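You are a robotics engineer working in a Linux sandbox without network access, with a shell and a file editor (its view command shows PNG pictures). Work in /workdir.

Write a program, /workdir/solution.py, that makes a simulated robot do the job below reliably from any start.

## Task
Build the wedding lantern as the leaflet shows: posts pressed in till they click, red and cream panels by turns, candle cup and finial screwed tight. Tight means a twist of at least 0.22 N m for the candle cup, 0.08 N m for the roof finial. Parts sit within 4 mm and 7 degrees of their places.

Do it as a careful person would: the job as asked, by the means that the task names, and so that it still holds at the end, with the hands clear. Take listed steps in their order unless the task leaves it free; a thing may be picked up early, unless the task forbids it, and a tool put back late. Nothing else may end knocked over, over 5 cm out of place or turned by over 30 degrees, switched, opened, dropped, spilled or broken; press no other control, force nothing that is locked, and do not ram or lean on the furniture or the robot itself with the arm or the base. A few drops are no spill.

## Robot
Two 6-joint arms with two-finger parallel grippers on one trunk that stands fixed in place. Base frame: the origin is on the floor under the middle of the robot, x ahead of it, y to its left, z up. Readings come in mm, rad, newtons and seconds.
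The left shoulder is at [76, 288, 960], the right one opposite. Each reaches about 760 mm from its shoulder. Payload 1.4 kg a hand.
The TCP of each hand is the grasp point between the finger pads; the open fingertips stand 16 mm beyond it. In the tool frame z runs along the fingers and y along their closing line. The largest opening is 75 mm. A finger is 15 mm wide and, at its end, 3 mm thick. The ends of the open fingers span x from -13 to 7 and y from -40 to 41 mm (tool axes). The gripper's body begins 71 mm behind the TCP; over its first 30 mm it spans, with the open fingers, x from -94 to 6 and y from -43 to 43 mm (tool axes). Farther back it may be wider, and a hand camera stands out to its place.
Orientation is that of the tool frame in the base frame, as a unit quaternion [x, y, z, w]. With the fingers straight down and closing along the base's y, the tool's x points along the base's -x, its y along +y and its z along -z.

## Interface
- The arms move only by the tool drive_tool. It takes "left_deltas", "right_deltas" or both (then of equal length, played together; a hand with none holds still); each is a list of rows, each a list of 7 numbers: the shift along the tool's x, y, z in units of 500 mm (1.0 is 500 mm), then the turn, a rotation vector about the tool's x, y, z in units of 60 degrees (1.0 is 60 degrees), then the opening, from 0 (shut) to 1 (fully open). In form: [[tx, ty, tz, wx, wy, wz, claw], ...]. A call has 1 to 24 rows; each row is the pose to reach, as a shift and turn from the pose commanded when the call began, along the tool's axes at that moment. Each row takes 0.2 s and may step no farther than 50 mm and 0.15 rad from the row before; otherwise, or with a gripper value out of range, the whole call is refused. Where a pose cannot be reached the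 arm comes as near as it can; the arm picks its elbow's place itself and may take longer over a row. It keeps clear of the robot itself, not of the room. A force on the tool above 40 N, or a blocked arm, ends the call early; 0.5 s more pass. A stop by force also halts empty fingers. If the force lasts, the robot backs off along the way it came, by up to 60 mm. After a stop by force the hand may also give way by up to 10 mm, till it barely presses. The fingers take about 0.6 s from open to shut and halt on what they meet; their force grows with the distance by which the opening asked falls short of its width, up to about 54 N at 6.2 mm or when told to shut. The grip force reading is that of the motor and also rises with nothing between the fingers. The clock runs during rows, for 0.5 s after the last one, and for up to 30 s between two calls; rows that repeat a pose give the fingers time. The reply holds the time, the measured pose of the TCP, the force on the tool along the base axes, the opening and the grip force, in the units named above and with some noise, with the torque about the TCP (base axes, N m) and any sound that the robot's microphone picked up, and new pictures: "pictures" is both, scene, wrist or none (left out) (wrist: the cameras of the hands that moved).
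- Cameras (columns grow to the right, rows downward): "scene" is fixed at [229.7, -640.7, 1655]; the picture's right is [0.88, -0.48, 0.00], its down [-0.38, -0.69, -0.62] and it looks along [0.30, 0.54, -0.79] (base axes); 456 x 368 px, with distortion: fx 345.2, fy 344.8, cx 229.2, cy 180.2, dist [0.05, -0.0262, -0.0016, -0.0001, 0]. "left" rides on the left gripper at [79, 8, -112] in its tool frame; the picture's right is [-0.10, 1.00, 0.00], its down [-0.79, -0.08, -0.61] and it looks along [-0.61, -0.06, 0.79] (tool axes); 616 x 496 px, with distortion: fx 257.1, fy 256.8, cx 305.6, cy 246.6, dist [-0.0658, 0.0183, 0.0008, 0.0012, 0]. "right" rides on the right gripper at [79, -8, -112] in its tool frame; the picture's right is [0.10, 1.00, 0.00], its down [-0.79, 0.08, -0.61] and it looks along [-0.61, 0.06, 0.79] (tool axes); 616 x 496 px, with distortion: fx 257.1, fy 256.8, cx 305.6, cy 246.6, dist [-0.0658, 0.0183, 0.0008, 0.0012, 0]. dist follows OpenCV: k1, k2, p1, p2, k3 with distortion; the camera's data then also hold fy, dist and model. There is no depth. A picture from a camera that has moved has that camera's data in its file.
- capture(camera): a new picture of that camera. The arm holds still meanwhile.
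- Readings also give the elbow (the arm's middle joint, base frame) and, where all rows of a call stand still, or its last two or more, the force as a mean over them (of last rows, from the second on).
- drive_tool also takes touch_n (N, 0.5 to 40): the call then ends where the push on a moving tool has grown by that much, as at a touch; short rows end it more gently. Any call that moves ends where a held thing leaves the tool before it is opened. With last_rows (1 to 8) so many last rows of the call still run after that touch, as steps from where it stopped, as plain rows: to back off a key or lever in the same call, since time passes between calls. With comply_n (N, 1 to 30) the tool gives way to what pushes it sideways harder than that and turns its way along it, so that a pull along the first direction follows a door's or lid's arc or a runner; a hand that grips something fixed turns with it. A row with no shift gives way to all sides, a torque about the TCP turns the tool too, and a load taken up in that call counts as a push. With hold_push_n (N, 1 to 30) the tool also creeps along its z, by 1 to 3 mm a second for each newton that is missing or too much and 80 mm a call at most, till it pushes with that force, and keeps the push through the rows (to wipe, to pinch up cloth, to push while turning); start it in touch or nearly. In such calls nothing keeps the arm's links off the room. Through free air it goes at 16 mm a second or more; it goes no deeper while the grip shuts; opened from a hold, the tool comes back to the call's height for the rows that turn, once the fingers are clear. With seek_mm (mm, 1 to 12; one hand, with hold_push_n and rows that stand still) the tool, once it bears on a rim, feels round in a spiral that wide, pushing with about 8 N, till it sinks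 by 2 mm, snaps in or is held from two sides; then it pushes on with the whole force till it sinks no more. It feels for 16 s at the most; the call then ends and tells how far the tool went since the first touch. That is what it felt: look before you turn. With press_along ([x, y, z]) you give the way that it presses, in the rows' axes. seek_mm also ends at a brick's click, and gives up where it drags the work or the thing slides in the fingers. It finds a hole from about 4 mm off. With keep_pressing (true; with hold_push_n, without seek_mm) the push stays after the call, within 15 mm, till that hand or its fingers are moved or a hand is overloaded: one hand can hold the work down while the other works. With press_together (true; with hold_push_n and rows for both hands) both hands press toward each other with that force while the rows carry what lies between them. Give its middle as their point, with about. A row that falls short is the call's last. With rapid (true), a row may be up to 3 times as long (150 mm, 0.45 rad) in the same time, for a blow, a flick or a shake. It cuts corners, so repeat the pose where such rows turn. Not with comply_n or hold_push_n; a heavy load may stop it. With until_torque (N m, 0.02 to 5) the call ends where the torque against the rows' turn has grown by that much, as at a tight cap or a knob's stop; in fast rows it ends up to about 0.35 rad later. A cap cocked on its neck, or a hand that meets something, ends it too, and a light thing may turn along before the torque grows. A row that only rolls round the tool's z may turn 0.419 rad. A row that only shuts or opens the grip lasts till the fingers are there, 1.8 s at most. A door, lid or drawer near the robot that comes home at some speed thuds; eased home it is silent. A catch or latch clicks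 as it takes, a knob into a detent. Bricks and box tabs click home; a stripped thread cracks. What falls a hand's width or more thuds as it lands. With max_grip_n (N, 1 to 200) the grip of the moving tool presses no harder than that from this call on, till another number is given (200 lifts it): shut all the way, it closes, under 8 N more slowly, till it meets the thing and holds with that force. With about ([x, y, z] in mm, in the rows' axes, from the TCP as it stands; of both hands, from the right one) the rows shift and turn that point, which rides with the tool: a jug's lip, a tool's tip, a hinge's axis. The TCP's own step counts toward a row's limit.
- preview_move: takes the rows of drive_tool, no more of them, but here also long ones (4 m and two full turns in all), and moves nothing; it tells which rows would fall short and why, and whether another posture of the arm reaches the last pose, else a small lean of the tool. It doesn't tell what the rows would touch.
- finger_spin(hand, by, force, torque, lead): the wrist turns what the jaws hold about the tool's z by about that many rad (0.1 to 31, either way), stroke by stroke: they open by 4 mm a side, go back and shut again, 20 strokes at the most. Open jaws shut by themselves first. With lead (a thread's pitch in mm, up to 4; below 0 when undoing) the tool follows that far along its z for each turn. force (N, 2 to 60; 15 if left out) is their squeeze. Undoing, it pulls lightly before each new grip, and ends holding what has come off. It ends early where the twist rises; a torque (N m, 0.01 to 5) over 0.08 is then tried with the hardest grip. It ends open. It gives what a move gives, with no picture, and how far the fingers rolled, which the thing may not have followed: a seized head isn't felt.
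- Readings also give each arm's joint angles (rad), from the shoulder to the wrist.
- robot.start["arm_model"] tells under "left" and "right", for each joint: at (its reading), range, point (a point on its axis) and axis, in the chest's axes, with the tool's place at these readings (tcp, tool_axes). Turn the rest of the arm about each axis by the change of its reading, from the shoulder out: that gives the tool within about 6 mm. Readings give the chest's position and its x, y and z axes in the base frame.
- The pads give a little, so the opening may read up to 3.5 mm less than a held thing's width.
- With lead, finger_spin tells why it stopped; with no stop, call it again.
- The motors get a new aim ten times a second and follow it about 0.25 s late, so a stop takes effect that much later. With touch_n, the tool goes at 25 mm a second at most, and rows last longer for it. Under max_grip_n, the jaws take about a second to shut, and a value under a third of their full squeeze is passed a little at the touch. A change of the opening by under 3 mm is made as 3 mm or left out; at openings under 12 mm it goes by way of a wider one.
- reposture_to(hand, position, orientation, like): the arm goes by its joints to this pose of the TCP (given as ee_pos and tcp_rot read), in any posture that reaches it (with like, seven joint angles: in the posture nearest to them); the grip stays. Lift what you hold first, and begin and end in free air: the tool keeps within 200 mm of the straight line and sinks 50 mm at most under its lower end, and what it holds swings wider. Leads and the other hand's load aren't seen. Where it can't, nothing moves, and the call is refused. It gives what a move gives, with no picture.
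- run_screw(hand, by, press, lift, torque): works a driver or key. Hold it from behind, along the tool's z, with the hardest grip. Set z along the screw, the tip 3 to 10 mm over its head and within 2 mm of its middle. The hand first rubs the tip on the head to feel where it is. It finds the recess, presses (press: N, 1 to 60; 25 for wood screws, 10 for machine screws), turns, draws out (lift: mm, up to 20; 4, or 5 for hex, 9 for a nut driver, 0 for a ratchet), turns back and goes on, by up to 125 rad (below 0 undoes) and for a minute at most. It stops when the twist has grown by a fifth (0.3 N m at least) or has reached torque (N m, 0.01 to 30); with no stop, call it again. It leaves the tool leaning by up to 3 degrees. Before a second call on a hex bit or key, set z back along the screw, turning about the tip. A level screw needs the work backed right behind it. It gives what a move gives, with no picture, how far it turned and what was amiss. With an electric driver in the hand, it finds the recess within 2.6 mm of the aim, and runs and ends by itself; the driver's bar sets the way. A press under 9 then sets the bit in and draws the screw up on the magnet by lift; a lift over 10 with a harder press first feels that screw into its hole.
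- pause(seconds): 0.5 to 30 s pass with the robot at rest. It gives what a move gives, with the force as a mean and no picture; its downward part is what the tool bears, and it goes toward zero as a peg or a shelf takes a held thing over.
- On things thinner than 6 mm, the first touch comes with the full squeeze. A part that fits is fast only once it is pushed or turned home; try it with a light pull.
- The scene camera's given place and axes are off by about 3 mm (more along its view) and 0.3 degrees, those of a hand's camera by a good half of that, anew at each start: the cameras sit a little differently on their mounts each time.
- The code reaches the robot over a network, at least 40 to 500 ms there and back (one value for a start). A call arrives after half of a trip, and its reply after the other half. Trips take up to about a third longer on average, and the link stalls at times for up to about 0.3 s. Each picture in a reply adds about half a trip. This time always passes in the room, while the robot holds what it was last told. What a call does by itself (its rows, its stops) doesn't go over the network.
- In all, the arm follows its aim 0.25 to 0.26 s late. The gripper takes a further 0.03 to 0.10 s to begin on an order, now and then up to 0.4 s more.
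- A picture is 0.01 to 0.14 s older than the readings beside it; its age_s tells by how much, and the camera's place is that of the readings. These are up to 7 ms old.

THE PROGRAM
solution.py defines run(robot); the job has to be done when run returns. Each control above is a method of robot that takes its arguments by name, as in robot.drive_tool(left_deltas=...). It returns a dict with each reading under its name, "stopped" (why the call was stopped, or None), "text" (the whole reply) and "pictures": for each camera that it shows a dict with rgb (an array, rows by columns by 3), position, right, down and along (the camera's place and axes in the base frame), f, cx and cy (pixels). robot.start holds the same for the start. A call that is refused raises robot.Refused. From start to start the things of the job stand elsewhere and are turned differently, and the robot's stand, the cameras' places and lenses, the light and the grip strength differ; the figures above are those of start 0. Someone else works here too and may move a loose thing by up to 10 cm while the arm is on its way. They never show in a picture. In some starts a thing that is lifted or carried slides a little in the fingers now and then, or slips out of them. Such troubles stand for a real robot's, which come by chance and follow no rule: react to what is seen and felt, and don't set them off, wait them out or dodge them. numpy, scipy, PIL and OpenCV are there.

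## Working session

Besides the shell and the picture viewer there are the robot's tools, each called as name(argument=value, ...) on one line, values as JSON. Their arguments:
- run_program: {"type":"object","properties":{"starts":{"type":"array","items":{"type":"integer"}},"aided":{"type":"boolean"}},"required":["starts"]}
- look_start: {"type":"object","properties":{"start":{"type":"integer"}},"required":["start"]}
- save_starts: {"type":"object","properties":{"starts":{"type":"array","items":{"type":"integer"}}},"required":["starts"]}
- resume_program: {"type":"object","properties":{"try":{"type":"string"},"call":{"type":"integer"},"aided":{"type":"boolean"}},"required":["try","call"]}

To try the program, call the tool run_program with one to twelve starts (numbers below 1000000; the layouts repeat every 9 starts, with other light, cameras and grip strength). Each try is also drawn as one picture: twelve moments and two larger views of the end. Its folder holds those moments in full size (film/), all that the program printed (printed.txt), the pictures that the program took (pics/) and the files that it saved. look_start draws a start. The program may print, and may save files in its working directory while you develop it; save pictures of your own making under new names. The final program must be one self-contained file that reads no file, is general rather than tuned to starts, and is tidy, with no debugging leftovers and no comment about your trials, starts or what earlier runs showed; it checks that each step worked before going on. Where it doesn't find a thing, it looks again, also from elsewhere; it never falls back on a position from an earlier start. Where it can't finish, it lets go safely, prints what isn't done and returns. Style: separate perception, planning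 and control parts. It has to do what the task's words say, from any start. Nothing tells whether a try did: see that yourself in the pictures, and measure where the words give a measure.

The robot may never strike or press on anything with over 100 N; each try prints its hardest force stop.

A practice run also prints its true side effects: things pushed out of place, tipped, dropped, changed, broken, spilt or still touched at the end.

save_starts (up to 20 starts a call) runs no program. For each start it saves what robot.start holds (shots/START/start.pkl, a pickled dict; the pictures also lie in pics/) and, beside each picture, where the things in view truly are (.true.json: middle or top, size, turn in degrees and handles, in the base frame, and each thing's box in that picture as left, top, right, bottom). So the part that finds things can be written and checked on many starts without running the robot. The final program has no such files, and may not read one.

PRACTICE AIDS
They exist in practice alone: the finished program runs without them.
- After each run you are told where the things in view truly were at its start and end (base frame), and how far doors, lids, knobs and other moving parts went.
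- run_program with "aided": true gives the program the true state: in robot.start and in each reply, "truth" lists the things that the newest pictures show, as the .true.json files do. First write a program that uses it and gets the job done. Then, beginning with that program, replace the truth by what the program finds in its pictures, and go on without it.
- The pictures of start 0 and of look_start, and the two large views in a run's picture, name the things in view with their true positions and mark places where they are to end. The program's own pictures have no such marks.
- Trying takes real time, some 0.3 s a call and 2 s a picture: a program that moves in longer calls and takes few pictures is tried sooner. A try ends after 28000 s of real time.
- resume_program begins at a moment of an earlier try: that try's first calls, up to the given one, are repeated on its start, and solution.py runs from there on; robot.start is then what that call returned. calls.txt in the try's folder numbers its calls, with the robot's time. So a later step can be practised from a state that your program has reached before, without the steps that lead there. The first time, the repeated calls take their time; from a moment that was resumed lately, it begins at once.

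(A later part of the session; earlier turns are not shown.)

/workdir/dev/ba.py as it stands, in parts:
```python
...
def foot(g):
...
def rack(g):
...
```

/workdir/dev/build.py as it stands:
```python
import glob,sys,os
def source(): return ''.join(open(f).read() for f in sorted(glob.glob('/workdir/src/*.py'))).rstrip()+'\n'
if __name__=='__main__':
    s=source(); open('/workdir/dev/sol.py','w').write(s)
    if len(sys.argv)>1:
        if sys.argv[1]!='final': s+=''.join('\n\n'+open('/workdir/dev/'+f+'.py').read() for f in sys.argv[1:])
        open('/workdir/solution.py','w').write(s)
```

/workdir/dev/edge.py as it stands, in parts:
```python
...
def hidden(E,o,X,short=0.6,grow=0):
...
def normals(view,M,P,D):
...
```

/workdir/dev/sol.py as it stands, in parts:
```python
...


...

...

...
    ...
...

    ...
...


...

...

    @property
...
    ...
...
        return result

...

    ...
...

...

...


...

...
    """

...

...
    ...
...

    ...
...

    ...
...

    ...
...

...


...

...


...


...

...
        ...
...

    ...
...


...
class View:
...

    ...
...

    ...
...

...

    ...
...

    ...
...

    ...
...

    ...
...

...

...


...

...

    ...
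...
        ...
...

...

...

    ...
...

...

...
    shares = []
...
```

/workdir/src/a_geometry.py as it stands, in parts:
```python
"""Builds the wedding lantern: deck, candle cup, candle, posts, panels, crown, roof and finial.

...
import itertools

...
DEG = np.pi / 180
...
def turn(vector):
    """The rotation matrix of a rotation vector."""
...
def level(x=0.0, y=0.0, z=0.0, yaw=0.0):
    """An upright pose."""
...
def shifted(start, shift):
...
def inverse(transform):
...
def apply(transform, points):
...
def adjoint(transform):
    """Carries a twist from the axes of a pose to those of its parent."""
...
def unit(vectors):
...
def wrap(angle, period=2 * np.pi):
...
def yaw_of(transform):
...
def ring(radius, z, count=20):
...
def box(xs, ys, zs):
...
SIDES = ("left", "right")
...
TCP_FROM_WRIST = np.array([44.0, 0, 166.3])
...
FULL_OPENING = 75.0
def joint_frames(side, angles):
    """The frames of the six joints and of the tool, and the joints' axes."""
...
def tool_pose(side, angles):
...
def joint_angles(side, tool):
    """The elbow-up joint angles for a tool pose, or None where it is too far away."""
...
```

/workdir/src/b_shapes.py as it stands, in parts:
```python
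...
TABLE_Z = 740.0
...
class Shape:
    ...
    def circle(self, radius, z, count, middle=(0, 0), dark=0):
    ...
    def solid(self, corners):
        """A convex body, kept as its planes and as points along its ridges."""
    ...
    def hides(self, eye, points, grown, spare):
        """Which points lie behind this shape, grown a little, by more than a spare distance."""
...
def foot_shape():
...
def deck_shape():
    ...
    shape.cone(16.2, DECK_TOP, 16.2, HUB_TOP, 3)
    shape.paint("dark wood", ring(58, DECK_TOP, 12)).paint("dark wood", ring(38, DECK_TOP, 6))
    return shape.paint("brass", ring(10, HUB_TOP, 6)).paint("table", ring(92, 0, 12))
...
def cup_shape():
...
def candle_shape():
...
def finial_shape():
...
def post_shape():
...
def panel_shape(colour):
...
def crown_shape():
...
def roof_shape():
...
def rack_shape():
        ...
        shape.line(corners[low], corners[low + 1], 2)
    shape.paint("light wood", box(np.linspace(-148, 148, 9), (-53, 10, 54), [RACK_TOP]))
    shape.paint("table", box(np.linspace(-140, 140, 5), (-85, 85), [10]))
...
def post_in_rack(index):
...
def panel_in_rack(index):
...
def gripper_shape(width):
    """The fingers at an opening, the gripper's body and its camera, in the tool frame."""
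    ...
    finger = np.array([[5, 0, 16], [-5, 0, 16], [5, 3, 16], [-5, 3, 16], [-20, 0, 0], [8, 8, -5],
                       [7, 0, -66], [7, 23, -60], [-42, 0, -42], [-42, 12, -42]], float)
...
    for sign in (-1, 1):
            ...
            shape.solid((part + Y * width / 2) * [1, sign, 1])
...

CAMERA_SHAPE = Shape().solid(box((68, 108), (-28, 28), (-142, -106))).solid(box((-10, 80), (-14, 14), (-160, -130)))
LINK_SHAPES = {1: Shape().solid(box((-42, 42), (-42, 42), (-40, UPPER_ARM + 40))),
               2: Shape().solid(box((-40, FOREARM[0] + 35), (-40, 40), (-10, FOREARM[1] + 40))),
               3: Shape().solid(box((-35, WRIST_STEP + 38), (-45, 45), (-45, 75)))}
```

View /workdir/view/a.png

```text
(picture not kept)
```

```bash
cd /workdir; python3 - <<'EOF'
s=open('src/b_shapes.py').read()
s=s.replace("""    root = box((-42, 12), (0, 24), (-80, -58))""","""    root = box((-44, 7), (0, 22), (-78, -60))""")
s=s.replace("""[10, 0, -66], [10, 22, -62], [-42, 0, -42], [-42, 12, -42]]""","""[7, 0, -66], [7, 23, -60], [-42, 0, -42], [-42, 12, -42]]""")
s=s.replace("""    return shape.solid(box((-94, 14), (-45, 45), (-105, -68))).solid(box((-80, -8), (-36, 36), (-190, -105)))""","""    shape.solid(box((-94, 6), (-44, 44), (-101, -71)))
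    return shape.solid(np.r_[ring(34, -101, 12), ring(34, -190, 12)] - X * TCP_FROM_WRIST[0])""")
open('src/b_shapes.py','w').write(s)
EOF
cat > src/c_belief.py <<'EOF'
# ======================================================================================
# Perception: what is believed about the robot and the parts
# ======================================================================================

def spread(tilt, yaw, across, up):
    """Standard deviations of a twist; the angles are given in degrees."""
    return np.array([tilt * DEG, tilt * DEG, yaw * DEG, across, across, up])


class Belief:
    """The joint covariance of all frames."""

    def __init__(self):
        self.frames, self.covariance = [], np.zeros((0, 0))

    def add(self, frame, deviations):
        self.frames.append(frame)
        start = len(self.covariance)
        self.covariance = block_diag(self.covariance, np.diag(np.square(deviations)))
        return np.arange(start, len(self.covariance))

    def shift(self, step):
        for frame in self.frames:
            frame.shift(step[frame.slots])

    def means(self):
        return [frame.mean.copy() for frame in self.frames]

    def restore(self, means):
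        for frame, mean in zip(self.frames, means):
            frame.mean = mean.copy()

    def gain(self, jacobian, information, noise):
        """The Kalman gain for a measurement given by its information, blurred by a noise."""
        cross = self.covariance @ jacobian.T
        return cross @ np.linalg.inv(np.eye(len(noise)) + information @ (jacobian @ cross + noise))

    def sharpen(self, jacobian, information, noise):
        change = self.gain(jacobian, information, noise) @ information @ jacobian @ self.covariance
        self.covariance -= (change + change.T) / 2

    def measure(self, jacobian, residual, deviations):
        """Takes in a direct measurement."""
        information, noise = np.diag(1 / np.square(deviations)), np.zeros((len(residual),) * 2)
        self.shift(self.gain(jacobian, information, noise) @ information @ residual)
        self.sharpen(jacobian, information, noise)


class Frame:
    """A frame with an uncertain pose in its parent, or in the room where it has none."""

    def __init__(self, belief, parent, mean, deviations):
        self.belief, self.parent, self.mean = belief, parent, mean
        self.slots = belief.add(self, deviations)

    @property
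    def pose(self):
        return self.parent.pose @ self.mean if self.parent else self.mean

    @property
    def place(self):
        return self.pose[:3, 3]

    def parent_twist(self):
        return self.parent.twist() if self.parent else np.zeros((6, len(self.belief.covariance)))

    def twist(self):
        """How this frame moves in the room with each of the belief's unknowns."""
        result = self.parent_twist()
        result[:, self.slots] += adjoint(self.pose)
        return result

    def twist_against(self, other):
        """How this frame moves against another one, in its own axes."""
        return adjoint(inverse(self.pose)) @ (self.twist() - other.twist())

    def shift(self, step):
        self.mean = self.mean @ pose(turn(step[:3]), step[3:])

    def rides_on(self, other):
        return self is other or (self.parent is not None and self.parent.rides_on(other))

    def loosen(self, deviations, about=np.eye(4)):
        """Allows for an unseen small motion, given in the axes of a pose in this frame."""
        root = adjoint(about) * deviations
        self.belief.covariance[np.ix_(self.slots, self.slots)] += root @ root.T

    def put(self, parent, mean, deviations):
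        """Forgets the old pose."""
        self.parent, self.mean = parent, mean
        self.belief.covariance[self.slots] = self.belief.covariance[:, self.slots] = 0
        self.loosen(deviations)

    def attach(self, parent):
        """Lets the frame ride on another parent from now on, without moving it."""
        where, before = self.pose, self.twist()
        self.parent, self.mean = parent, inverse(parent.pose) @ where if parent else where
        change = np.eye(len(self.belief.covariance))
        change[self.slots] = adjoint(inverse(where)) @ (before - self.parent_twist())
        self.belief.covariance = change @ self.belief.covariance @ change.T


class Arm(Frame):
    """The true tool frame of an arm.

    Its unknowns are the joints' offsets, their sag under gravity, a part of the joints' error
    that changes as they move, and shifts at the shoulder and at the tool.
    """

    OFFSET, SAG, DRIFT, BASE, TIP = slice(0, 6), slice(6, 12), slice(12, 18), slice(18, 21), slice(21, 24)
    DRIFT_SIZE = np.array([0.12, 0.15, 0.2, 0.3, 0.3, 0.3]) * DEG

    def __init__(self, belief, trunk, side):
        deviations = np.r_[np.array([1, 2, 2, 3, 2, 2]) * DEG, np.array([0, 1, 1, 1, 0.5, 0.5]) * DEG,
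                           self.DRIFT_SIZE, [2.0] * 3, [1.0] * 3]
        super().__init__(belief, trunk, np.zeros(24), deviations)
        self.side, self.reading, self.angles, self.width = side, None, None, FULL_OPENING
        self.cached = None, None

    def read(self, reply):
        side = self.side
        angles = np.delete(reply[f"{side}_joint angles"], 2)
        if self.angles is not None:
            travel = np.abs(angles - self.angles)
            self.drift(np.exp(-travel / 0.6 - travel.max() / 3 - 0.002))
        self.angles, self.width = angles, reply[f"{side}_width"]
        self.reading = pose(Rotation.from_quat(reply[f"{side}_tcp_rot"]).as_matrix(), reply[f"{side}_ee_pos"])
        self.cached = None, None

    def drift(self, kept):
        slots, covariance = self.slots[self.DRIFT], self.belief.covariance
        self.mean[self.DRIFT] *= kept
        covariance[slots] *= kept[:, None]
        covariance[:, slots] *= kept
        covariance[slots, slots] += (1 - kept ** 2) * self.DRIFT_SIZE ** 2

    def shift(self, step):
        self.mean = self.mean + step

    def gravity(self, angles):
        """The hand's weight as a torque on each joint, in units of a 300 mm lever."""
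        frames, axes = joint_frames(self.side, angles)
        levers = apply(frames[-1], (-44, 0, -110)) - frames[:6, :3, 3]
        return (np.cross(levers, -Z) * axes).sum(1) / 300

    def joint_error(self, angles):
        return self.mean[self.OFFSET] + self.mean[self.SAG] * self.gravity(angles) + self.mean[self.DRIFT]

    def chain(self, angles):
        """The true frames and axes of the joints, on the trunk, at these readings."""
        frames, axes = joint_frames(self.side, angles + self.joint_error(angles))
        frames[:, :3, 3] += self.mean[self.BASE]
        frames[-1] = frames[-1] @ level(*self.mean[self.TIP])
        return frames, axes

    def present_chain(self):
        if self.cached[0] != self.mean.tobytes():
            frames, axes = self.chain(self.angles)
            frames[-1] = frames[-1] @ inverse(tool_pose(self.side, self.angles)) @ self.reading
            self.cached = self.mean.tobytes(), (frames, axes, self.gravity(self.angles))
        return self.cached[1]

    @property
    def pose(self):
        return self.parent.pose @ self.present_chain()[0][-1]

    def twist(self):
        frames, axes, gravity = self.present_chain()
        joints = np.c_[axes, np.cross(frames[:6, :3, 3], axes)].T
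        own = np.c_[joints, joints * gravity, joints, np.eye(6)[:, 3:], adjoint(frames[-1])[:, 3:]]
        result = self.parent.twist()
        result[:, self.slots] += adjoint(self.parent.pose) @ own
        return result

    def angles_for(self, target):
        """The joint readings at which the tool truly has this pose, or None."""
        local = shifted(inverse(self.parent.pose) @ target @ level(*-self.mean[self.TIP]), -self.mean[self.BASE])
        true = joint_angles(self.side, local)
        return None if true is None else true - self.joint_error(true - self.mean[self.OFFSET])

    def bodies(self, angles=None, width=None):
        """The gripper, its camera and the links as pairs of shape and pose."""
        frames = self.parent.pose @ (self.present_chain() if angles is None else self.chain(angles))[0]
        gripper = gripper_shape(round(self.width if width is None else width))
        links = [(shape, frames[joint]) for joint, shape in LINK_SHAPES.items()]
        return [(gripper, frames[-1]), (CAMERA_SHAPE, frames[-1])] + links


class Thing(Frame):
    """A part of the lantern, or the rack. It counts only once it has been found."""

    def __init__(self, belief, name, shape):
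        super().__init__(belief, None, np.eye(4), np.zeros(6))
        self.name, self.shape, self.found = name, shape, False


def camera_pose(picture):
    axes = np.array([picture["right"], picture["down"], picture["along"]], float).T
    return pose(Rotation.from_matrix(axes).as_matrix(), picture["position"])


class World:
    """The arms, the cameras and the parts."""

    def __init__(self, start):
        belief = self.belief = Belief()
        trunk = Frame(belief, None, np.eye(4), spread(0.5, 0.3, 5, 3))
        self.arms = {side: Arm(belief, trunk, side) for side in SIDES}
        self.read(start)
        self.cameras = {"scene": Frame(belief, None, camera_pose(start["pictures"]["scene"]), spread(0.3, 0.3, 3, 5))}
        for side, arm in self.arms.items():
            mount = inverse(arm.reading) @ camera_pose(start["pictures"][side])
            self.cameras[side] = Frame(belief, arm, mount, spread(0.25, 0.25, 1.3, 1.8))
        self.things = []
        self.rack, self.foot = self.add("rack", rack_shape()), self.add("foot", foot_shape())
        self.deck, self.roof = self.add("deck", deck_shape()), self.add("roof", roof_shape())
        self.crown, self.cup = self.add("crown", crown_shape()), self.add("candle cup", cup_shape())
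        self.candle, self.finial = self.add("candle", candle_shape()), self.add("finial", finial_shape())
        self.loose = list(self.things)
        self.posts = [self.add(f"post {index + 1}", post_shape()) for index in range(6)]
        self.panels = [self.add(f"{name} panel {index + 1}", panel_shape(colour))
                       for name, colour in (("red", "red"), ("cream", "white")) for index in range(3)]
        for index, (post, panel) in enumerate(zip(self.posts, self.panels)):
            post.put(self.rack, post_in_rack(index), spread(0.4, 0, 0.4, 0.2))
            panel.put(self.rack, panel_in_rack(index), spread(0.4, 0.4, 0.4, 0.2))

    def add(self, name, shape):
        self.things.append(Thing(self.belief, name, shape))
        return self.things[-1]

    def read(self, reply):
        for arm in self.arms.values():
            arm.read(reply)

    def known(self):
        return [thing for thing in self.things if thing.found]

    def load_of(self, carrier):
        """The carrier, if it is a part, and all that rides on it."""
        return [thing for thing in self.things if thing.rides_on(carrier)]


EOF
cat > src/d_vision.py <<'EOF'
# ======================================================================================
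# Perception: pictures
# ======================================================================================

# Brightness, red over green and green over blue, as logarithms against the table's colour:
# their means, then their spreads.
COLOURS = {
    "table": ((0.0, 0.0, 0.0), (0.20, 0.05, 0.05)),
    "grey": ((-0.95, 0.24, 0.20), (0.25, 0.07, 0.07)),
    "dark wood": ((-0.90, 0.58, 0.22), (0.30, 0.14, 0.10)),
    "light wood": ((-0.20, 0.45, 0.58), (0.25, 0.07, 0.12)),
    "brass": ((-0.40, 0.55, 1.30), (0.40, 0.14, 0.35)),
    "red": ((-0.50, 1.10, 0.30), (0.35, 0.25, 0.20)),
    "white": ((0.00, 0.30, 0.32), (0.28, 0.07, 0.10)),
}


class View:
    """A picture with the belief about the camera that took it."""

    def __init__(self, world, name, picture):
        self.world, self.name, self.camera = world, name, world.cameras[name]
        self.rgb = np.asarray(picture["rgb"], np.float32)
        self.focal = np.array([picture["f"], picture.get("fy", picture["f"])])
        self.centre = np.array([picture["cx"], picture["cy"]])
        self.distortion = np.array(picture.get("dist", np.zeros(5)), float)
        self.smooth = cv2.GaussianBlur(self.rgb, (0, 0), 0.7)
        self.linear = cv2.GaussianBlur((self.rgb / 255) ** 2.2, (0, 0), 0.7)

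    def pixels(self, points):
        """Where points of the room fall in the picture; far outside it if behind the camera."""
        local = apply(inverse(self.camera.pose), points)
        depth = np.maximum(local[..., 2], 1e-3)
        x, y = np.clip(local[..., 0] / depth, -3, 3), np.clip(local[..., 1] / depth, -3, 3)
        k1, k2, p1, p2, _ = self.distortion
        square = np.minimum(x * x + y * y, 3)
        gain = 1 + k1 * square + k2 * square ** 2
        bent = np.stack([x * gain + 2 * p1 * x * y + p2 * (square + 2 * x * x),
                         y * gain + p1 * (square + 2 * y * y) + 2 * p2 * x * y], -1)
        return np.where(local[..., 2:] > 20, bent * self.focal + self.centre, -1e3)

    def inside(self, pixels, border=5):
        return ((pixels > border) & (pixels < np.array(self.rgb.shape[1::-1]) - 1 - border)).all(-1)

    def scale(self, place):
        """Pixels per millimetre at a place."""
        return self.focal[0] / np.linalg.norm(place - self.camera.place)

    def unhidden(self, points, owner=None, ignored=()):
        """Which points lie in the picture and behind neither the robot nor a known part."""
        eye, seen = self.camera.place, self.inside(self.pixels(points))
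        screens = [(thing.shape, thing.pose, (-0.15, 0.3) if thing is owner else (0.7, 2.5))
                   for thing in self.world.things if (thing.found or thing is owner) and thing not in ignored]
        for side, arm in self.world.arms.items():
            own = side == self.name
            screens += [(shape, where, (1.0 if own else 4.0, 2.5)) for shape, where in arm.bodies()[:1 if own else None]]
        for shape, where, slack in screens:
            if seen.any():
                back = inverse(where)
                seen[seen] = ~shape.hides(apply(back, eye), apply(back, points[seen]), *slack)
        return seen

    @functools.cached_property
    def edge_maps(self):
        """For twelve directions, how clear an edge with that normal each pixel shows."""
        blurred = cv2.GaussianBlur(self.smooth, (0, 0), 0.8)
        gx, gy = cv2.Sobel(blurred, -1, 1, 0, scale=1 / 8), cv2.Sobel(blurred, -1, 0, 1, scale=1 / 8)
        xx, xy, yy = (gx * gx).sum(2), (gx * gy).sum(2), (gy * gy).sum(2)
        maps = []
        for angle in np.arange(12) * np.pi / 12:
            cos, sin = np.float32(np.cos(angle)), np.float32(np.sin(angle))
            along = np.maximum(xx * cos * cos + 2 * xy * cos * sin + yy * sin * sin, 0)
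            clear = np.maximum(np.sqrt(along) - 1.5 * np.sqrt(np.maximum(xx + yy - along, 0)), 0)
            maps.append(cv2.GaussianBlur(clear / (clear + 4), (0, 0), 1.0))
        return np.array(maps)

    @functools.cached_property
    def tones(self):
        """Each pixel's colour against that of the table, which is the commonest blue in view."""
        red, green, blue = np.moveaxis(np.log(self.smooth + 6), 2, 0)
        tones = np.stack([(red + green + blue) / 3, red - green, green - blue], -1)
        bluish = tones[(tones[..., 1] < -0.1) & (tones[..., 2] < -0.1) & (tones[..., 0] > 3.8)]
        return tones - (np.median(bluish, axis=0) if len(bluish) > 500 else np.array([4.95, -0.24, -0.22]))

    @functools.cached_property
    def colour_maps(self):
        """For each colour, how well each pixel shows it, from 0 to 1."""
        return {name: 1 / (1 + ((((self.tones - mean) / size) ** 2).sum(-1) / 8) ** 2)
                for name, (mean, size) in COLOURS.items()}

    def colour_at(self, colour, points):
        pixels = self.pixels(points)
        inside = self.inside(pixels, 0)
        column, row = np.moveaxis(np.where(inside[..., None], np.round(pixels), 0).astype(int), -1, 0)
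        return np.where(inside, self.colour_maps[colour][row, column], 0.3)

    def edges_near(self, pixels, normals, dark, reach):
        """The offsets and strengths of the three clearest edges across each of these pixels."""
        steps = np.arange(-reach - 1, reach + 1.01, 0.5)
        tangents = np.c_[-normals[:, 1], normals[:, 0]]
        grid = ((pixels + np.multiply.outer([-1, 0, 1], tangents))[:, :, None]
                + steps[:, None] * normals[:, None]).astype(np.float32).reshape(-1, len(steps), 2)

        def slopes(image):
            profile = cv2.remap(image, grid, None, cv2.INTER_CUBIC, borderMode=cv2.BORDER_REPLICATE)
            profile = profile.reshape(3, len(pixels), len(steps), 3).mean(0)
            return profile[:, 2:] - profile[:, :-2]

        slope = slopes(self.smooth)
        contrast, light = np.linalg.norm(slope, axis=2), np.linalg.norm(slopes(self.linear), axis=2)
        before, at, after = light[:, :-2], light[:, 1:-1], light[:, 2:]
        peaks = (at >= after) & (at > before) & (dark[:, None] * slope.sum(2)[:, 1:-1] <= 0)
        strengths = peaks * contrast[:, 1:-1]
        offsets = steps[2:-2] + 0.25 * (before - after) / np.minimum(before - 2 * at + after, -1e-9)
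        best = np.argsort(-strengths, axis=1)[:, :3]
        return np.take_along_axis(offsets * peaks, best, 1), np.take_along_axis(strengths, best, 1)


class Outline:
    """The visible edge points of a thing in a view, and the picture's edges near them."""

    def __init__(self, view, thing):
        self.view, self.thing = view, thing
        rows = thing.shape.outline(apply(inverse(thing.pose), view.camera.place))
        rows = rows[view.unhidden(apply(thing.pose, rows[:, :3]), thing)]
        self.points, self.ways, self.dark = rows[:, :3], rows[:, 3:6], rows[:, 6]
        self.aim()

    def __len__(self):
        return len(self.points)

    def project(self, change=np.eye(4)):
        return self.view.pixels(apply(self.thing.pose @ change, self.points))

    def aim(self):
        """Takes the pixels, normals and pixel motions per twist at the believed pose."""
        self.pixels = self.project()
        tangents = unit(self.view.pixels(apply(self.thing.pose, self.points + 0.3 * self.ways)) - self.pixels)
        self.normals = np.c_[tangents[:, 1], -tangents[:, 0]]
        changes = [pose(turn(axis * 1e-3)) for axis in np.eye(3)] + [level(*axis * 1e-3) for axis in np.eye(3)]
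        self.motion = np.stack([(self.project(change) - self.pixels) * 1e3 for change in changes], -1)
        self.jacobian = np.einsum("ki,kij->kj", self.normals, self.motion)

    def doubt(self):
        """The expected error of the believed outline in pixels."""
        link = self.thing.twist_against(self.view.camera)
        covariance = link @ self.thing.belief.covariance @ link.T
        return np.sqrt(np.einsum("kij,jl,kil->k", self.motion, covariance, self.motion).mean())

    def slide(self, reach):
        """Takes as edges the outline's best match when shifted, turned and scaled as a whole."""
        maps = np.pad(self.view.edge_maps, ((0, 0), (reach, reach), (reach, reach)))
        size, middle = 2 * reach + 1, self.pixels.mean(0)
        far = np.square(np.arange(-reach, reach + 1) / reach)
        prior = 1 - 0.12 * (far[:, None] + far)
        bins = np.round(np.arctan2(self.normals[:, 1], self.normals[:, 0]) * 12 / np.pi).astype(int) % 12
        best, wide = -1, min(1.0, reach / 25)
        for roll, scale in itertools.product(np.linspace(-4, 4, 5) * DEG * wide, 1 + np.linspace(-0.08, 0.08, 5) * wide):
            moved = (self.pixels - middle) @ turn(Z * roll)[:2, :2] * scale + middle
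            inside, votes = self.view.inside(moved, 0), np.zeros((size, size), np.float32)
            for (column, row), direction in zip(np.round(moved[inside]).astype(int), bins[inside]):
                votes += maps[direction, row:row + size, column:column + size]
            votes *= prior
            if votes.max() > best:
                row, column = np.unravel_index(votes.argmax(), votes.shape)
                best, match = votes.max(), moved + [column - reach, row - reach]
        self.offsets = ((match - self.pixels) * self.normals).sum(1)[:, None]
        self.strengths = np.full_like(self.offsets, 3.0)

    def search(self, reach):
        self.aim()
        self.offsets, self.strengths = self.view.edges_near(self.pixels, self.normals, self.dark, reach)

    def misses(self):
        return self.offsets - ((self.project() - self.pixels) * self.normals).sum(1)[:, None]

    def equations(self, tolerance):
        """The normal equations for the thing's twist; edges beyond the tolerance hardly count."""
        misses = self.misses()
        weights = (np.minimum(self.strengths / 12, 1) ** 2) / (1 + (misses / tolerance) ** 2) ** 2
        best = weights.argmax(1)[:, None]
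        miss, weight = np.take_along_axis(misses, best, 1)[:, 0], np.take_along_axis(weights, best, 1)[:, 0]
        weighted = self.jacobian.T * weight / 0.45 ** 2
        return weighted @ self.jacobian, weighted @ miss

    def agreement(self):
        """The share of the edge points that the picture bears out."""
        return ((np.abs(self.misses()) < 0.8) & (self.strengths > 3.5)).any(1).mean()


class EdgeFit:
    """An iterated Kalman update from outlines, which can be kept or undone."""

    MODEL_NOISE = np.square(spread(0.12, 0.12, 0.12, 0.15))

    def __init__(self, belief):
        self.belief, self.prior, self.step, self.last = belief, belief.means(), np.zeros(len(belief.covariance)), None

    def improve(self, outlines, tolerances):
        link = np.vstack([outline.thing.twist_against(outline.view.camera) for outline in outlines])
        noise = np.diag(np.tile(self.MODEL_NOISE, len(outlines)))
        for tolerance in tolerances:
            matrices, vectors = zip(*(outline.equations(tolerance) for outline in outlines))
            self.last = link, block_diag(*matrices), noise
            self.step = self.belief.gain(*self.last) @ (np.concatenate(vectors) + self.last[1] @ link @ self.step)
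            self.belief.restore(self.prior)
            self.belief.shift(self.step)

    def keep(self):
        self.belief.sharpen(*self.last)

    def undo(self):
        self.belief.restore(self.prior)


def colour_agreement(view, thing):
    """How well the picture shows the thing's own colours where it is believed to be."""
    shares = []
    for colour, points in thing.shape.spots:
        points = apply(thing.pose, points)
        seen = view.unhidden(points, ignored=[thing] if colour != "table" else [])
        if colour != "table" and seen.any():
            shares += list(view.colour_at(colour, points[seen]))
    return np.mean(shares) if shares else 0.5


def track(view, thing):
    """Fits a thing's edges near its believed pose: True if seen, False if missed, None if hidden."""
    outline = Outline(view, thing)
    if len(outline) < 14:
        return None
    fit, doubt = EdgeFit(thing.belief), outline.doubt()
    if doubt > 1.5:
        outline.slide(int(np.clip(3 * doubt, 7, 50)))
        fit.improve([outline], (1e3, 1e3))
        outline = Outline(view, thing)
    for reach, tolerances in ((5, (4, 2.5, 1.5)), (3, (1.5, 1, 0.8)), (2, (0.8, 0.7))):
        if len(outline) >= 14:
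            outline.search(reach)
            fit.improve([outline], tolerances)
    if len(outline) < 14 or outline.agreement() < 0.45 or colour_agreement(view, thing) < 0.3:
        fit.undo()
        return False
    fit.keep()
    return True


def observe(view, first=()):
    """Updates the belief from all that a view shows, and tells for each thing whether it was seen."""
    things = [thing for thing in view.world.known() if view.name == "scene" or view.scale(thing.place) > 0.55]
    things.sort(key=lambda thing: (thing not in first, -thing.shape.radius * view.scale(thing.place)
                                   * (1 if thing in view.world.loose else 0.2)))
    return {thing: track(view, thing) for thing in things}


def candidates(view, thing, around, reach):
    """The upright poses on the table at which a view best shows a thing's colours and edges."""
    shape = thing.shape
    step = np.clip(shape.radius / 10, 3, 9)
    xs, ys = (np.arange(around[axis] - reach[axis], around[axis] + reach[axis], step) for axis in (0, 1))
    places = np.stack(np.meshgrid(xs, ys, [TABLE_Z], indexing="ij"), -1).reshape(-1, 3)
    free = view.inside(view.pixels(places + shape.middle), 0)
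    for other in view.world.known():
        if not other.rides_on(thing) and other.parent is None:
            local = apply(inverse(other.pose), places + Z * 3)
            for planes in other.shape.solids:
                free &= (local @ planes[:, :3].T + planes[:, 3]).max(1) > 6
    scores, yaws = np.zeros(len(places)), np.zeros(len(places))
    for yaw in np.arange(0, shape.period, 5 * DEG) if shape.period > np.pi else [0.0]:
        own, table = [], []
        for colour, points in shape.spots:
            shares = view.colour_at(colour, places[free, None] + apply(level(yaw=yaw), points))
            (table if colour == "table" else own).append(shares)
        score = np.zeros(len(places))
        score[free] = np.hstack(own).mean(1) * (0.4 + 0.6 * np.hstack(table).mean(1))
        yaws, scores = np.where(score > scores, yaw, yaws), np.maximum(score, scores)
    results = []
    while len(results) < 3 and scores.max() > 0.25:
        best = scores.argmax()
        results.append((scores[best], level(*places[best], yaws[best])))
        scores[np.linalg.norm(places - places[best], axis=1) < shape.radius] = 0
    return results


def detect(view, thing, around=(620, 0), reach=(300, 620)):
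    """Looks for a thing that stands somewhere on the table, and takes it into the belief."""
    before = thing.belief.means(), thing.belief.covariance.copy(), thing.parent
    for _, guess in candidates(view, thing, around, reach):
        thing.put(None, guess, spread(0.1, 3 if thing.shape.period else 0, 8, 0.2))
        if 0 < thing.shape.period < np.pi:
            thing.mean = max((guess @ level(yaw=yaw) for yaw in np.arange(0, thing.shape.period, 4 * DEG)),
                             key=lambda turned: edge_support(view, thing, turned))
        camera = adjoint(inverse(guess)) @ view.camera.twist()
        thing.belief.covariance = carry_along(thing, camera, view.camera.place)
        if track(view, thing):
            for rider in view.world.load_of(thing):
                rider.found = True
            return True
        thing.belief.restore(before[0])
        thing.belief.covariance, thing.parent = before[1].copy(), before[2]
    return False


def carry_along(thing, camera_twist, eye):
    """The covariance in which a thing placed by one view slides on the table as that view errs."""
    ray = apply(inverse(thing.pose), eye)
    change = np.eye(len(thing.belief.covariance))
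    change[thing.slots[3:5]] += camera_twist[3:5] - np.outer(ray[:2] / ray[2], camera_twist[5])
    return change @ thing.belief.covariance @ change.T


def edge_support(view, thing, where):
    """How well the picture's edges match the thing near a pose, allowing for a small shift."""
    thing.mean = where
    outline = Outline(view, thing)
    if not len(outline):
        return 0.0
    bins = np.round(np.arctan2(outline.normals[:, 1], outline.normals[:, 0]) * 12 / np.pi).astype(int) % 12
    shifts = box(range(-4, 5), range(-4, 5), [0])[:, None, :2] * max(1.0, 2 * view.scale(thing.place))
    limit = np.array(view.rgb.shape[1::-1]) - 1
    column, row = np.moveaxis(np.clip(np.round(outline.pixels + shifts), 0, limit).astype(int), -1, 0)
    return view.edge_maps[bins, row, column].mean(1).max()


EOF
sed -i 's/^import itertools/import functools\nimport itertools/' src/a_geometry.py
sed -i 's/^def gripper_shape/@functools.cache\ndef gripper_shape/' src/b_shapes.py
python3 dev/build.py; cd dev; cat > util.py <<'EOF'
from sol import *
import sol,pickle,json,time
np.set_printoptions(precision=2, suppress=True, linewidth=200)
def shot(i):
    s=pickle.load(open(f'/workdir/shots/{i}/start.pkl','rb')); tr={}
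    for c in('scene','left','right'):
        for t in json.load(open(f'/workdir/shots/{i}/pics/000_{c}.true.json'))['things']: tr[(t['name'],tuple(t['centre']))]=t
    return s,list(tr.values())
NAMES={'lantern deck':'deck','lantern roof':'roof','lantern crown':'crown','candle cup':'cup','battery candle':'candle'}
def truth_poses(tr):
    o={NAMES[t['name']]:level(*t['centre'][:2],740,t['yaw']*DEG) for t in tr if t['name'] in NAMES}
    P=[t for t in tr if t['name']=='wedding panel']
    if len(P)==3: o['rack']=level(*np.mean([t['centre'][:2] for t in P],0),740,P[0]['yaw']*DEG)@level(81,27)
    return o
def overlay(v,things=None,scale=2,crop=None,gamma=.8):
    im=(255*(np.clip(v.rgb[...,::-1],0,255)/255.)**gamma).astype(np.uint8); im=cv2.resize(im,None,fx=scale,fy=scale,interpolation=cv2.INTER_CUBIC); al=[]
    for t in things or v.world.known():
        o=Outline(v,t)
        if not len(o): continue
        o.search(2); ok=((np.abs(o.misses())<.8)&(o.strengths>3.5)).any(1); al.append(o.pixels)
        for p,k in zip(o.pixels,ok): cv2.circle(im,tuple(np.round(((p+.5)*scale-.5)*16).astype(int).tolist()),14,(0,255,0) if k else (255,0,255),-1,cv2.LINE_AA,4)
    if crop is not None and al:
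        al=np.vstack(al); a=np.maximum((al.min(0)-crop)*scale,0).astype(int); b=((al.max(0)+crop)*scale).astype(int); im=im[a[1]:b[1],a[0]:b[0]]
    return im if v.name=='scene' else im[::-1,::-1].copy()
def grid(ims,cols=3,out='a'):
    h=max(i.shape[0] for i in ims); w=max(i.shape[1] for i in ims)
    ims=[np.pad(i,((0,h-i.shape[0]),(0,w-i.shape[1]),(0,0))) for i in ims]
    while len(ims)%cols: ims.append(np.zeros_like(ims[0]))
    cv2.imwrite(f'/workdir/view/{out}.png',np.vstack([np.hstack(ims[i:i+cols]) for i in range(0,len(ims),cols)]))
EOF
cat > t.py <<'EOF'
from util import *
S={}
for i in range(18):
    s,tr=shot(i); w=World(s); tp=truth_poses(tr)
    for n,T in tp.items():
        t=getattr(w,n); t.put(None,T,np.zeros(6))
        for r in w.load_of(t): r.found=True
    v=View(w,'scene',s['pictures']['scene'])
    for t in w.known():
        for c,P in t.shape.spots:
            P=apply(t.pose,P); k=v.unhidden(P,ignored=w.load_of(t) if c!='table' else [])
            uv=np.round(v.pixels(P[k])).astype(int); S.setdefault((c,t.name.split()[0]),[]).extend(v.tones[uv[:,1],uv[:,0]])
for k,x in sorted(S.items()):
    x=np.array(x); print(k,len(x),np.median(x,0),(np.percentile(x,84,0)-np.percentile(x,16,0))/2)
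EOF
python3 t.py
```

```text
('brass', 'candle') 158 [-0.63  0.39  0.97] [0.38 0.14 0.48]
('brass', 'deck') 102 [-0.28  0.37  0.9 ] [0.23 0.03 0.13]
('brass', 'roof') 54 [-0.32  0.43  0.97] [0.31 0.12 0.13]
('dark wood', 'crown') 216 [-0.68  0.39  0.14] [0.17 0.05 0.02]
('dark wood', 'deck') 306 [-0.74  0.42  0.16] [0.17 0.06 0.03]
('dark wood', 'post') 565 [-1.08  0.4   0.23] [0.26 0.12 0.17]
('dark wood', 'rack') 103 [-1.13  0.4   0.16] [0.27 0.14 0.12]
('light wood', 'rack') 414 [-0.34  0.35  0.41] [0.35 0.08 0.08]
('red', 'rack') 48 [-0.79  0.93  0.41] [0.19 0.2  0.09]
('red', 'red') 312 [-0.97  1.03  0.31] [0.2  0.26 0.13]
('red', 'roof') 360 [-0.47  0.98  0.15] [0.1  0.13 0.09]
('table', 'candle') 233 [-0.15 -0.    0.  ] [0.1  0.02 0.01]
('table', 'crown') 294 [-0.04 -0.   -0.  ] [0.09 0.01 0.01]
('table', 'deck') 188 [-0.09 -0.   -0.  ] [0.07 0.01 0.01]
('table', 'rack') 206 [-0.16  0.01  0.01] [0.1  0.03 0.01]
('table', 'roof') 212 [-0.04  0.01 -0.  ] [0.09 0.02 0.01]
('white', 'candle') 107 [-0.04  0.2   0.25] [0.2  0.01 0.02]
('white', 'cream') 286 [-0.3   0.27  0.3 ] [0.21 0.06 0.03]
('white', 'rack') 42 [-0.25  0.31  0.28] [0.16 0.08 0.02]
```

```bash
cd /workdir; python3 - <<'EOF'
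import re
s=open('src/d_vision.py').read()
a=s.index('COLOURS = {'); b=s.index('}',a)
s=s[:a]+'''COLOURS = {
    "table": ((-0.08, 0.0, 0.0), (0.22, 0.04, 0.04)),
    "grey": ((-0.85, 0.17, 0.14), (0.25, 0.045, 0.045)),
    "dark wood": ((-0.90, 0.42, 0.17), (0.30, 0.075, 0.06)),
    "light wood": ((-0.25, 0.36, 0.45), (0.30, 0.06, 0.08)),
    "brass": ((-0.45, 0.42, 1.05), (0.40, 0.11, 0.25)),
    "red": ((-0.70, 1.00, 0.24), (0.35, 0.20, 0.14)),
    "white": ((-0.10, 0.23, 0.27), (0.25, 0.05, 0.05)),
'''+s[b:]
open('src/d_vision.py','w').write(s)
EOF
python3 dev/build.py; cd dev; cat > t.py <<'EOF'
from util import *
ims=[];G=[]
for i in range(18):
    s,tr=shot(i); w=World(s); tp=truth_poses(tr); t0=time.time()
    v=View(w,'scene',s['pictures']['scene']); o=f'{i} '
    for t in w.loose:
        ok=detect(v,t); n=t.name.split()[-1]
        if not ok: o+=f'{n}:-- '; continue
        a=Outline(v,t); a.search(2)
        if n in tp:
            d=t.pose[:2,3]-tp[n][:2,3]; o+=f'{n}:%.0f,%.0f,%.0f'%(*d,wrap(yaw_of(t.pose)-yaw_of(tp[n]),t.shape.period or 1e-9)/DEG)
        else: o+=f'{n}@%.0f,%.0f'%tuple(t.place[:2])
        o+='(%.1f %.1f) '%(a.agreement(),colour_agreement(v,t))
    if w.foot.found:
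        uv=np.round(v.pixels(apply(w.foot.pose,ring(60,5,12)))).astype(int); G+=list(v.tones[uv[:,1],uv[:,0]])
    print(o,'%.1fs'%(time.time()-t0)); ims.append(overlay(v,crop=10))
print(np.median(G,0),np.std(G,0))
grid(ims[:6])
EOF
python3 t.py
```

```text
0 rack:-3,-5,-0(0.7 0.9) foot@594,-68(1.0 0.9) deck:-5,-0,1(0.9 0.9) roof:-4,2,1(1.0 0.9) crown:-6,-1,1(0.9 1.0) cup:-5,-3,0(0.9 0.8) candle:-4,-2,-0(0.9 1.0) finial@503,-158(1.0 0.9)  5.5s
1 rack:2,1,-0(0.8 1.0) foot@620,-70(0.8 0.9) deck:2,4,1(0.8 0.9) roof:0,4,0(0.9 0.9) crown:-0,4,0(0.8 1.0) cup:-1,-0,0(0.8 0.8) candle:-1,4,-0(0.9 1.0) finial:--  5.0s
2 rack:0,3,1(1.0 1.0) foot@565,-79(1.0 0.9) deck:-2,5,-0(0.9 0.9) roof:-3,6,-1(0.9 0.9) crown:-3,5,-1(0.9 1.0) cup:-2,4,-0(1.0 0.9) candle:-3,4,-0(0.9 1.0) finial@421,-115(0.8 0.9)  4.9s
3 rack:2,4,0(1.0 1.0) foot@575,-91(0.9 0.9) deck:3,7,-0(0.9 0.9) roof:3,6,0(0.9 0.9) crown:5,4,-1(0.9 1.0) cup:4,6,-0(0.9 0.8) candle:325,-294,-0(0.7 0.5) finial:--  5.0s
4 rack:1,6,0(0.8 1.0) foot@569,-96(0.9 0.9) deck:-1,1,0(0.9 0.9) roof:0,1,0(0.8 1.0) crown:0,-1,1(0.9 0.9) cup:1,-0,0(0.8 1.0) candle:2,-0,0(0.8 1.0) finial@441,-129(0.9 1.0)  4.8s
5 rack:-3,-5,0(0.9 1.0) foot@603,-155(0.7 0.9) deck:-2,-6,0(0.9 0.9) roof:-5,-4,1(0.9 0.8) crown:-5,-5,0(0.8 1.0) cup:-4,-6,-0(0.8 0.8) candle:330,-9,-0(0.5 0.6) finial@480,-174(0.8 1.0)  5.1s
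6 rack:-2,-2,0(0.9 0.9) foot@601,-58(0.8 0.9) deck:-4,-1,-0(0.9 0.8) roof:-2,-1,-0(0.9 0.9) crown:-1,1,-0(1.0 0.8) cup:-2,1,0(0.7 0.8) candle:-2,-1,-0(0.9 1.0) finial@547,-178(1.0 0.9)  4.7s
7 rack:-2,19,0(0.9 0.8) foot@593,-32(0.9 0.9) deck:8,11,0(0.9 0.9) roof:8,10,0(0.9 1.0) crown:8,9,0(0.9 0.9) cup:8,10,0(0.9 0.9) candle:8,10,-0(0.9 0.9) finial:--  5.1s
8 rack:-5,1,-1(0.8 1.0) foot@582,13(1.0 0.9) deck:-- roof:0,5,-1(0.9 1.0) crown:0,4,0(0.9 0.9) cup:1,5,0(1.0 0.8) candle:-1,4,-0(0.9 0.9) finial@559,-97(1.0 0.9)  5.2s
9 rack:3,-7,0(1.0 0.9) foot@601,-75(0.8 0.9) deck:1,-7,0(1.0 0.8) roof:3,-7,0(0.9 0.9) crown:2,-6,0(1.0 0.8) cup:3,-7,0(0.8 0.8) candle:3,-5,-0(0.9 1.0) finial@510,-165(1.0 1.0)  4.8s
10 rack:5,1,-0(0.9 1.0) foot@625,-70(0.9 0.9) deck:8,4,0(0.9 0.9) roof:8,3,0(1.0 0.9) crown:9,2,0(0.9 1.0) cup:7,-0,0(0.8 0.9) candle:6,2,0(0.9 1.0) finial@498,-98(1.0 1.0)  5.3s
11 rack:7,-3,0(0.8 1.0) foot@575,-87(1.0 0.9) deck:7,-6,-0(1.0 0.9) roof:6,-7,-1(0.8 1.0) crown:8,-6,-1(0.9 0.9) cup:7,-6,0(1.0 0.9) candle:6,-6,-0(0.9 1.0) finial@430,-125(1.0 1.0)  4.9s
12 rack:2,-4,0(1.0 1.0) foot@572,-100(0.9 0.9) deck:0,0,0(0.9 0.9) roof:-2,1,1(0.9 0.9) crown:-2,-1,0(0.8 1.0) cup:-2,-4,-0(0.8 0.9) candle:-- finial:--  4.7s
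13 rack:3,-1,-0(0.9 0.9) foot@572,-100(1.0 0.9) deck:3,-3,-0(0.9 0.9) roof:2,-2,0(0.9 1.0) crown:2,-3,0(0.8 0.9) cup:3,-3,0(1.0 0.9) candle:3,-1,0(1.0 1.0) finial@443,-131(0.8 0.9)  4.5s
14 rack:2,-4,-0(1.0 0.9) foot@613,-155(0.8 0.9) deck:8,-4,0(0.9 0.9) roof:5,-3,-0(0.8 0.9) crown:6,-5,0(0.9 1.0) cup:5,-7,0(0.9 0.8) candle:4,-3,0(0.9 1.0) finial@487,-173(1.0 1.0)  4.6s
15 rack:7,6,1(0.9 1.0) foot@610,-52(0.8 0.9) deck:5,3,0(1.0 0.8) roof:7,3,0(0.8 1.0) crown:7,3,0(1.0 0.9) cup:7,3,-0(0.8 0.8) candle:9,1,0(0.8 1.0) finial@558,-174(1.0 1.0)  4.7s
16 rack:4,-15,0(0.9 1.0) foot@586,-56(0.8 0.9) deck:0,-9,0(1.0 0.9) roof:1,-8,0(0.9 1.0) crown:-0,-8,0(0.9 0.9) cup:0,-8,0(0.9 0.8) candle:2,-9,0(0.9 1.0) finial@438,-94(0.8 0.9)  4.9s
17 rack:2,2,-1(0.9 1.0) foot@590,12(1.0 1.0) deck:8,3,-0(0.9 0.8) roof:10,2,-1(0.9 1.0) crown:10,3,-0(0.9 0.9) cup:8,3,-0(0.9 1.0) candle:-- finial@567,-99(1.0 1.0)  5.3s
[-0.84  0.16  0.12] [0.11 0.03 0.07]
```

```bash
cd /workdir/dev; cat > t.py <<'EOF'
from util import *
FOOT=[(599,-68),(618,-72),(567,-82),(572,-97),(569,-97),(606,-150),(603,-55),(585,-45),(583,10)]
FIN=[(506,-158),(492,-100),(423,-119),(506,-190),(440,-129),(483,-169),(550,-177),(438,-85),(560,-101)]
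ims=[]
for i in range(9):
    s,tr=shot(i); w=World(s); tp=truth_poses(tr)
    v=View(w,'scene',s['pictures']['scene']); k=.42
    P=np.stack(np.meshgrid(np.arange(1000,280,-1/k),np.arange(560,-640,-1/k),[740.],indexing='ij'),-1)[:,:,0]
    uv=v.pixels(P).astype(np.float32); im=cv2.remap(v.rgb[...,::-1].astype(np.uint8),uv,None,cv2.INTER_LINEAR)
    px=lambda p:(int((560-p[1])*k),int((1000-p[0])*k))
    tp['foot']=level(*FOOT[i],740); tp['finial']=level(*FIN[i],740)
    for n,T in tp.items():
        c=apply(T,getattr(w,n).shape.cloud); cv2.polylines(im,[cv2.convexHull(np.array([px(p) for p in c]))],True,(0,255,0),1)
    for sd in SIDES:
        for r in(450,550): cv2.circle(im,px(SHOULDER[sd]),int(r*k),(0,255,255),1)
    for x in range(300,1000,100): cv2.putText(im,str(x),(0,px((x,0))[1]+4),0,.35,(255,0,255))
    cv2.putText(im,str(i),(480,20),0,.6,(255,0,255)); ims.append(im)
    print(i,{n:(np.round(T[:2,3]).astype(int).tolist()) for n,T in tp.items()},round(yaw_of(tp['rack'])/DEG),round(np.hypot(*(tp['foot'][:2,3]-SHOULDER['right'][:2]))),round(np.hypot(*(tp['foot'][:2,3]-SHOULDER['left'][:2]))))
grid(ims)
EOF
python3 t.py
```

```text
0 {'deck': [533, 154], 'candle': [460, -56], 'crown': [661, 361], 'roof': [696, 180], 'cup': [493, 36], 'rack': [504, -360], 'foot': [599, -68], 'finial': [506, -158]} -90 587 653
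1 {'deck': [561, 153], 'candle': [491, -55], 'crown': [623, 361], 'roof': [719, 133], 'cup': [482, 8], 'rack': [493, -331], 'foot': [618, -72], 'finial': [492, -100]} -103 603 671
2 {'deck': [486, 120], 'candle': [584, 36], 'crown': [529, 313], 'roof': [686, 192], 'cup': [424, 10], 'rack': [465, -329], 'foot': [567, -82], 'finial': [423, -119]} -91 552 635
3 {'deck': [499, 119], 'candle': [461, -57], 'crown': [535, 305], 'roof': [685, 157], 'cup': [465, -1], 'rack': [500, -437], 'foot': [572, -97], 'finial': [506, -190]} -122 551 648
4 {'deck': [506, 119], 'candle': [453, -72], 'crown': [546, 323], 'roof': [722, 147], 'cup': [461, -2], 'rack': [459, -360], 'foot': [569, -97], 'finial': [440, -129]} -111 548 646
5 {'deck': [565, 73], 'candle': [462, -116], 'crown': [635, 277], 'roof': [792, 138], 'cup': [513, -51], 'rack': [442, -370], 'foot': [606, -150], 'finial': [483, -169]} -101 566 708
6 {'deck': [530, 160], 'candle': [463, -132], 'crown': [551, 350], 'roof': [714, 213], 'cup': [491, 22], 'rack': [470, -371], 'foot': [603, -55], 'finial': [550, -177]} -100 596 649
7 {'deck': [505, 165], 'candle': [466, -32], 'crown': [513, 353], 'roof': [685, 207], 'cup': [464, 31], 'rack': [495, -310], 'foot': [585, -45], 'finial': [438, -85]} -116 584 628
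8 {'deck': [491, 201], 'candle': [461, -7], 'crown': [529, 404], 'roof': [742, 285], 'cup': [476, 74], 'rack': [521, -295], 'foot': [583, 10], 'finial': [560, -101]} -93 608 598
```

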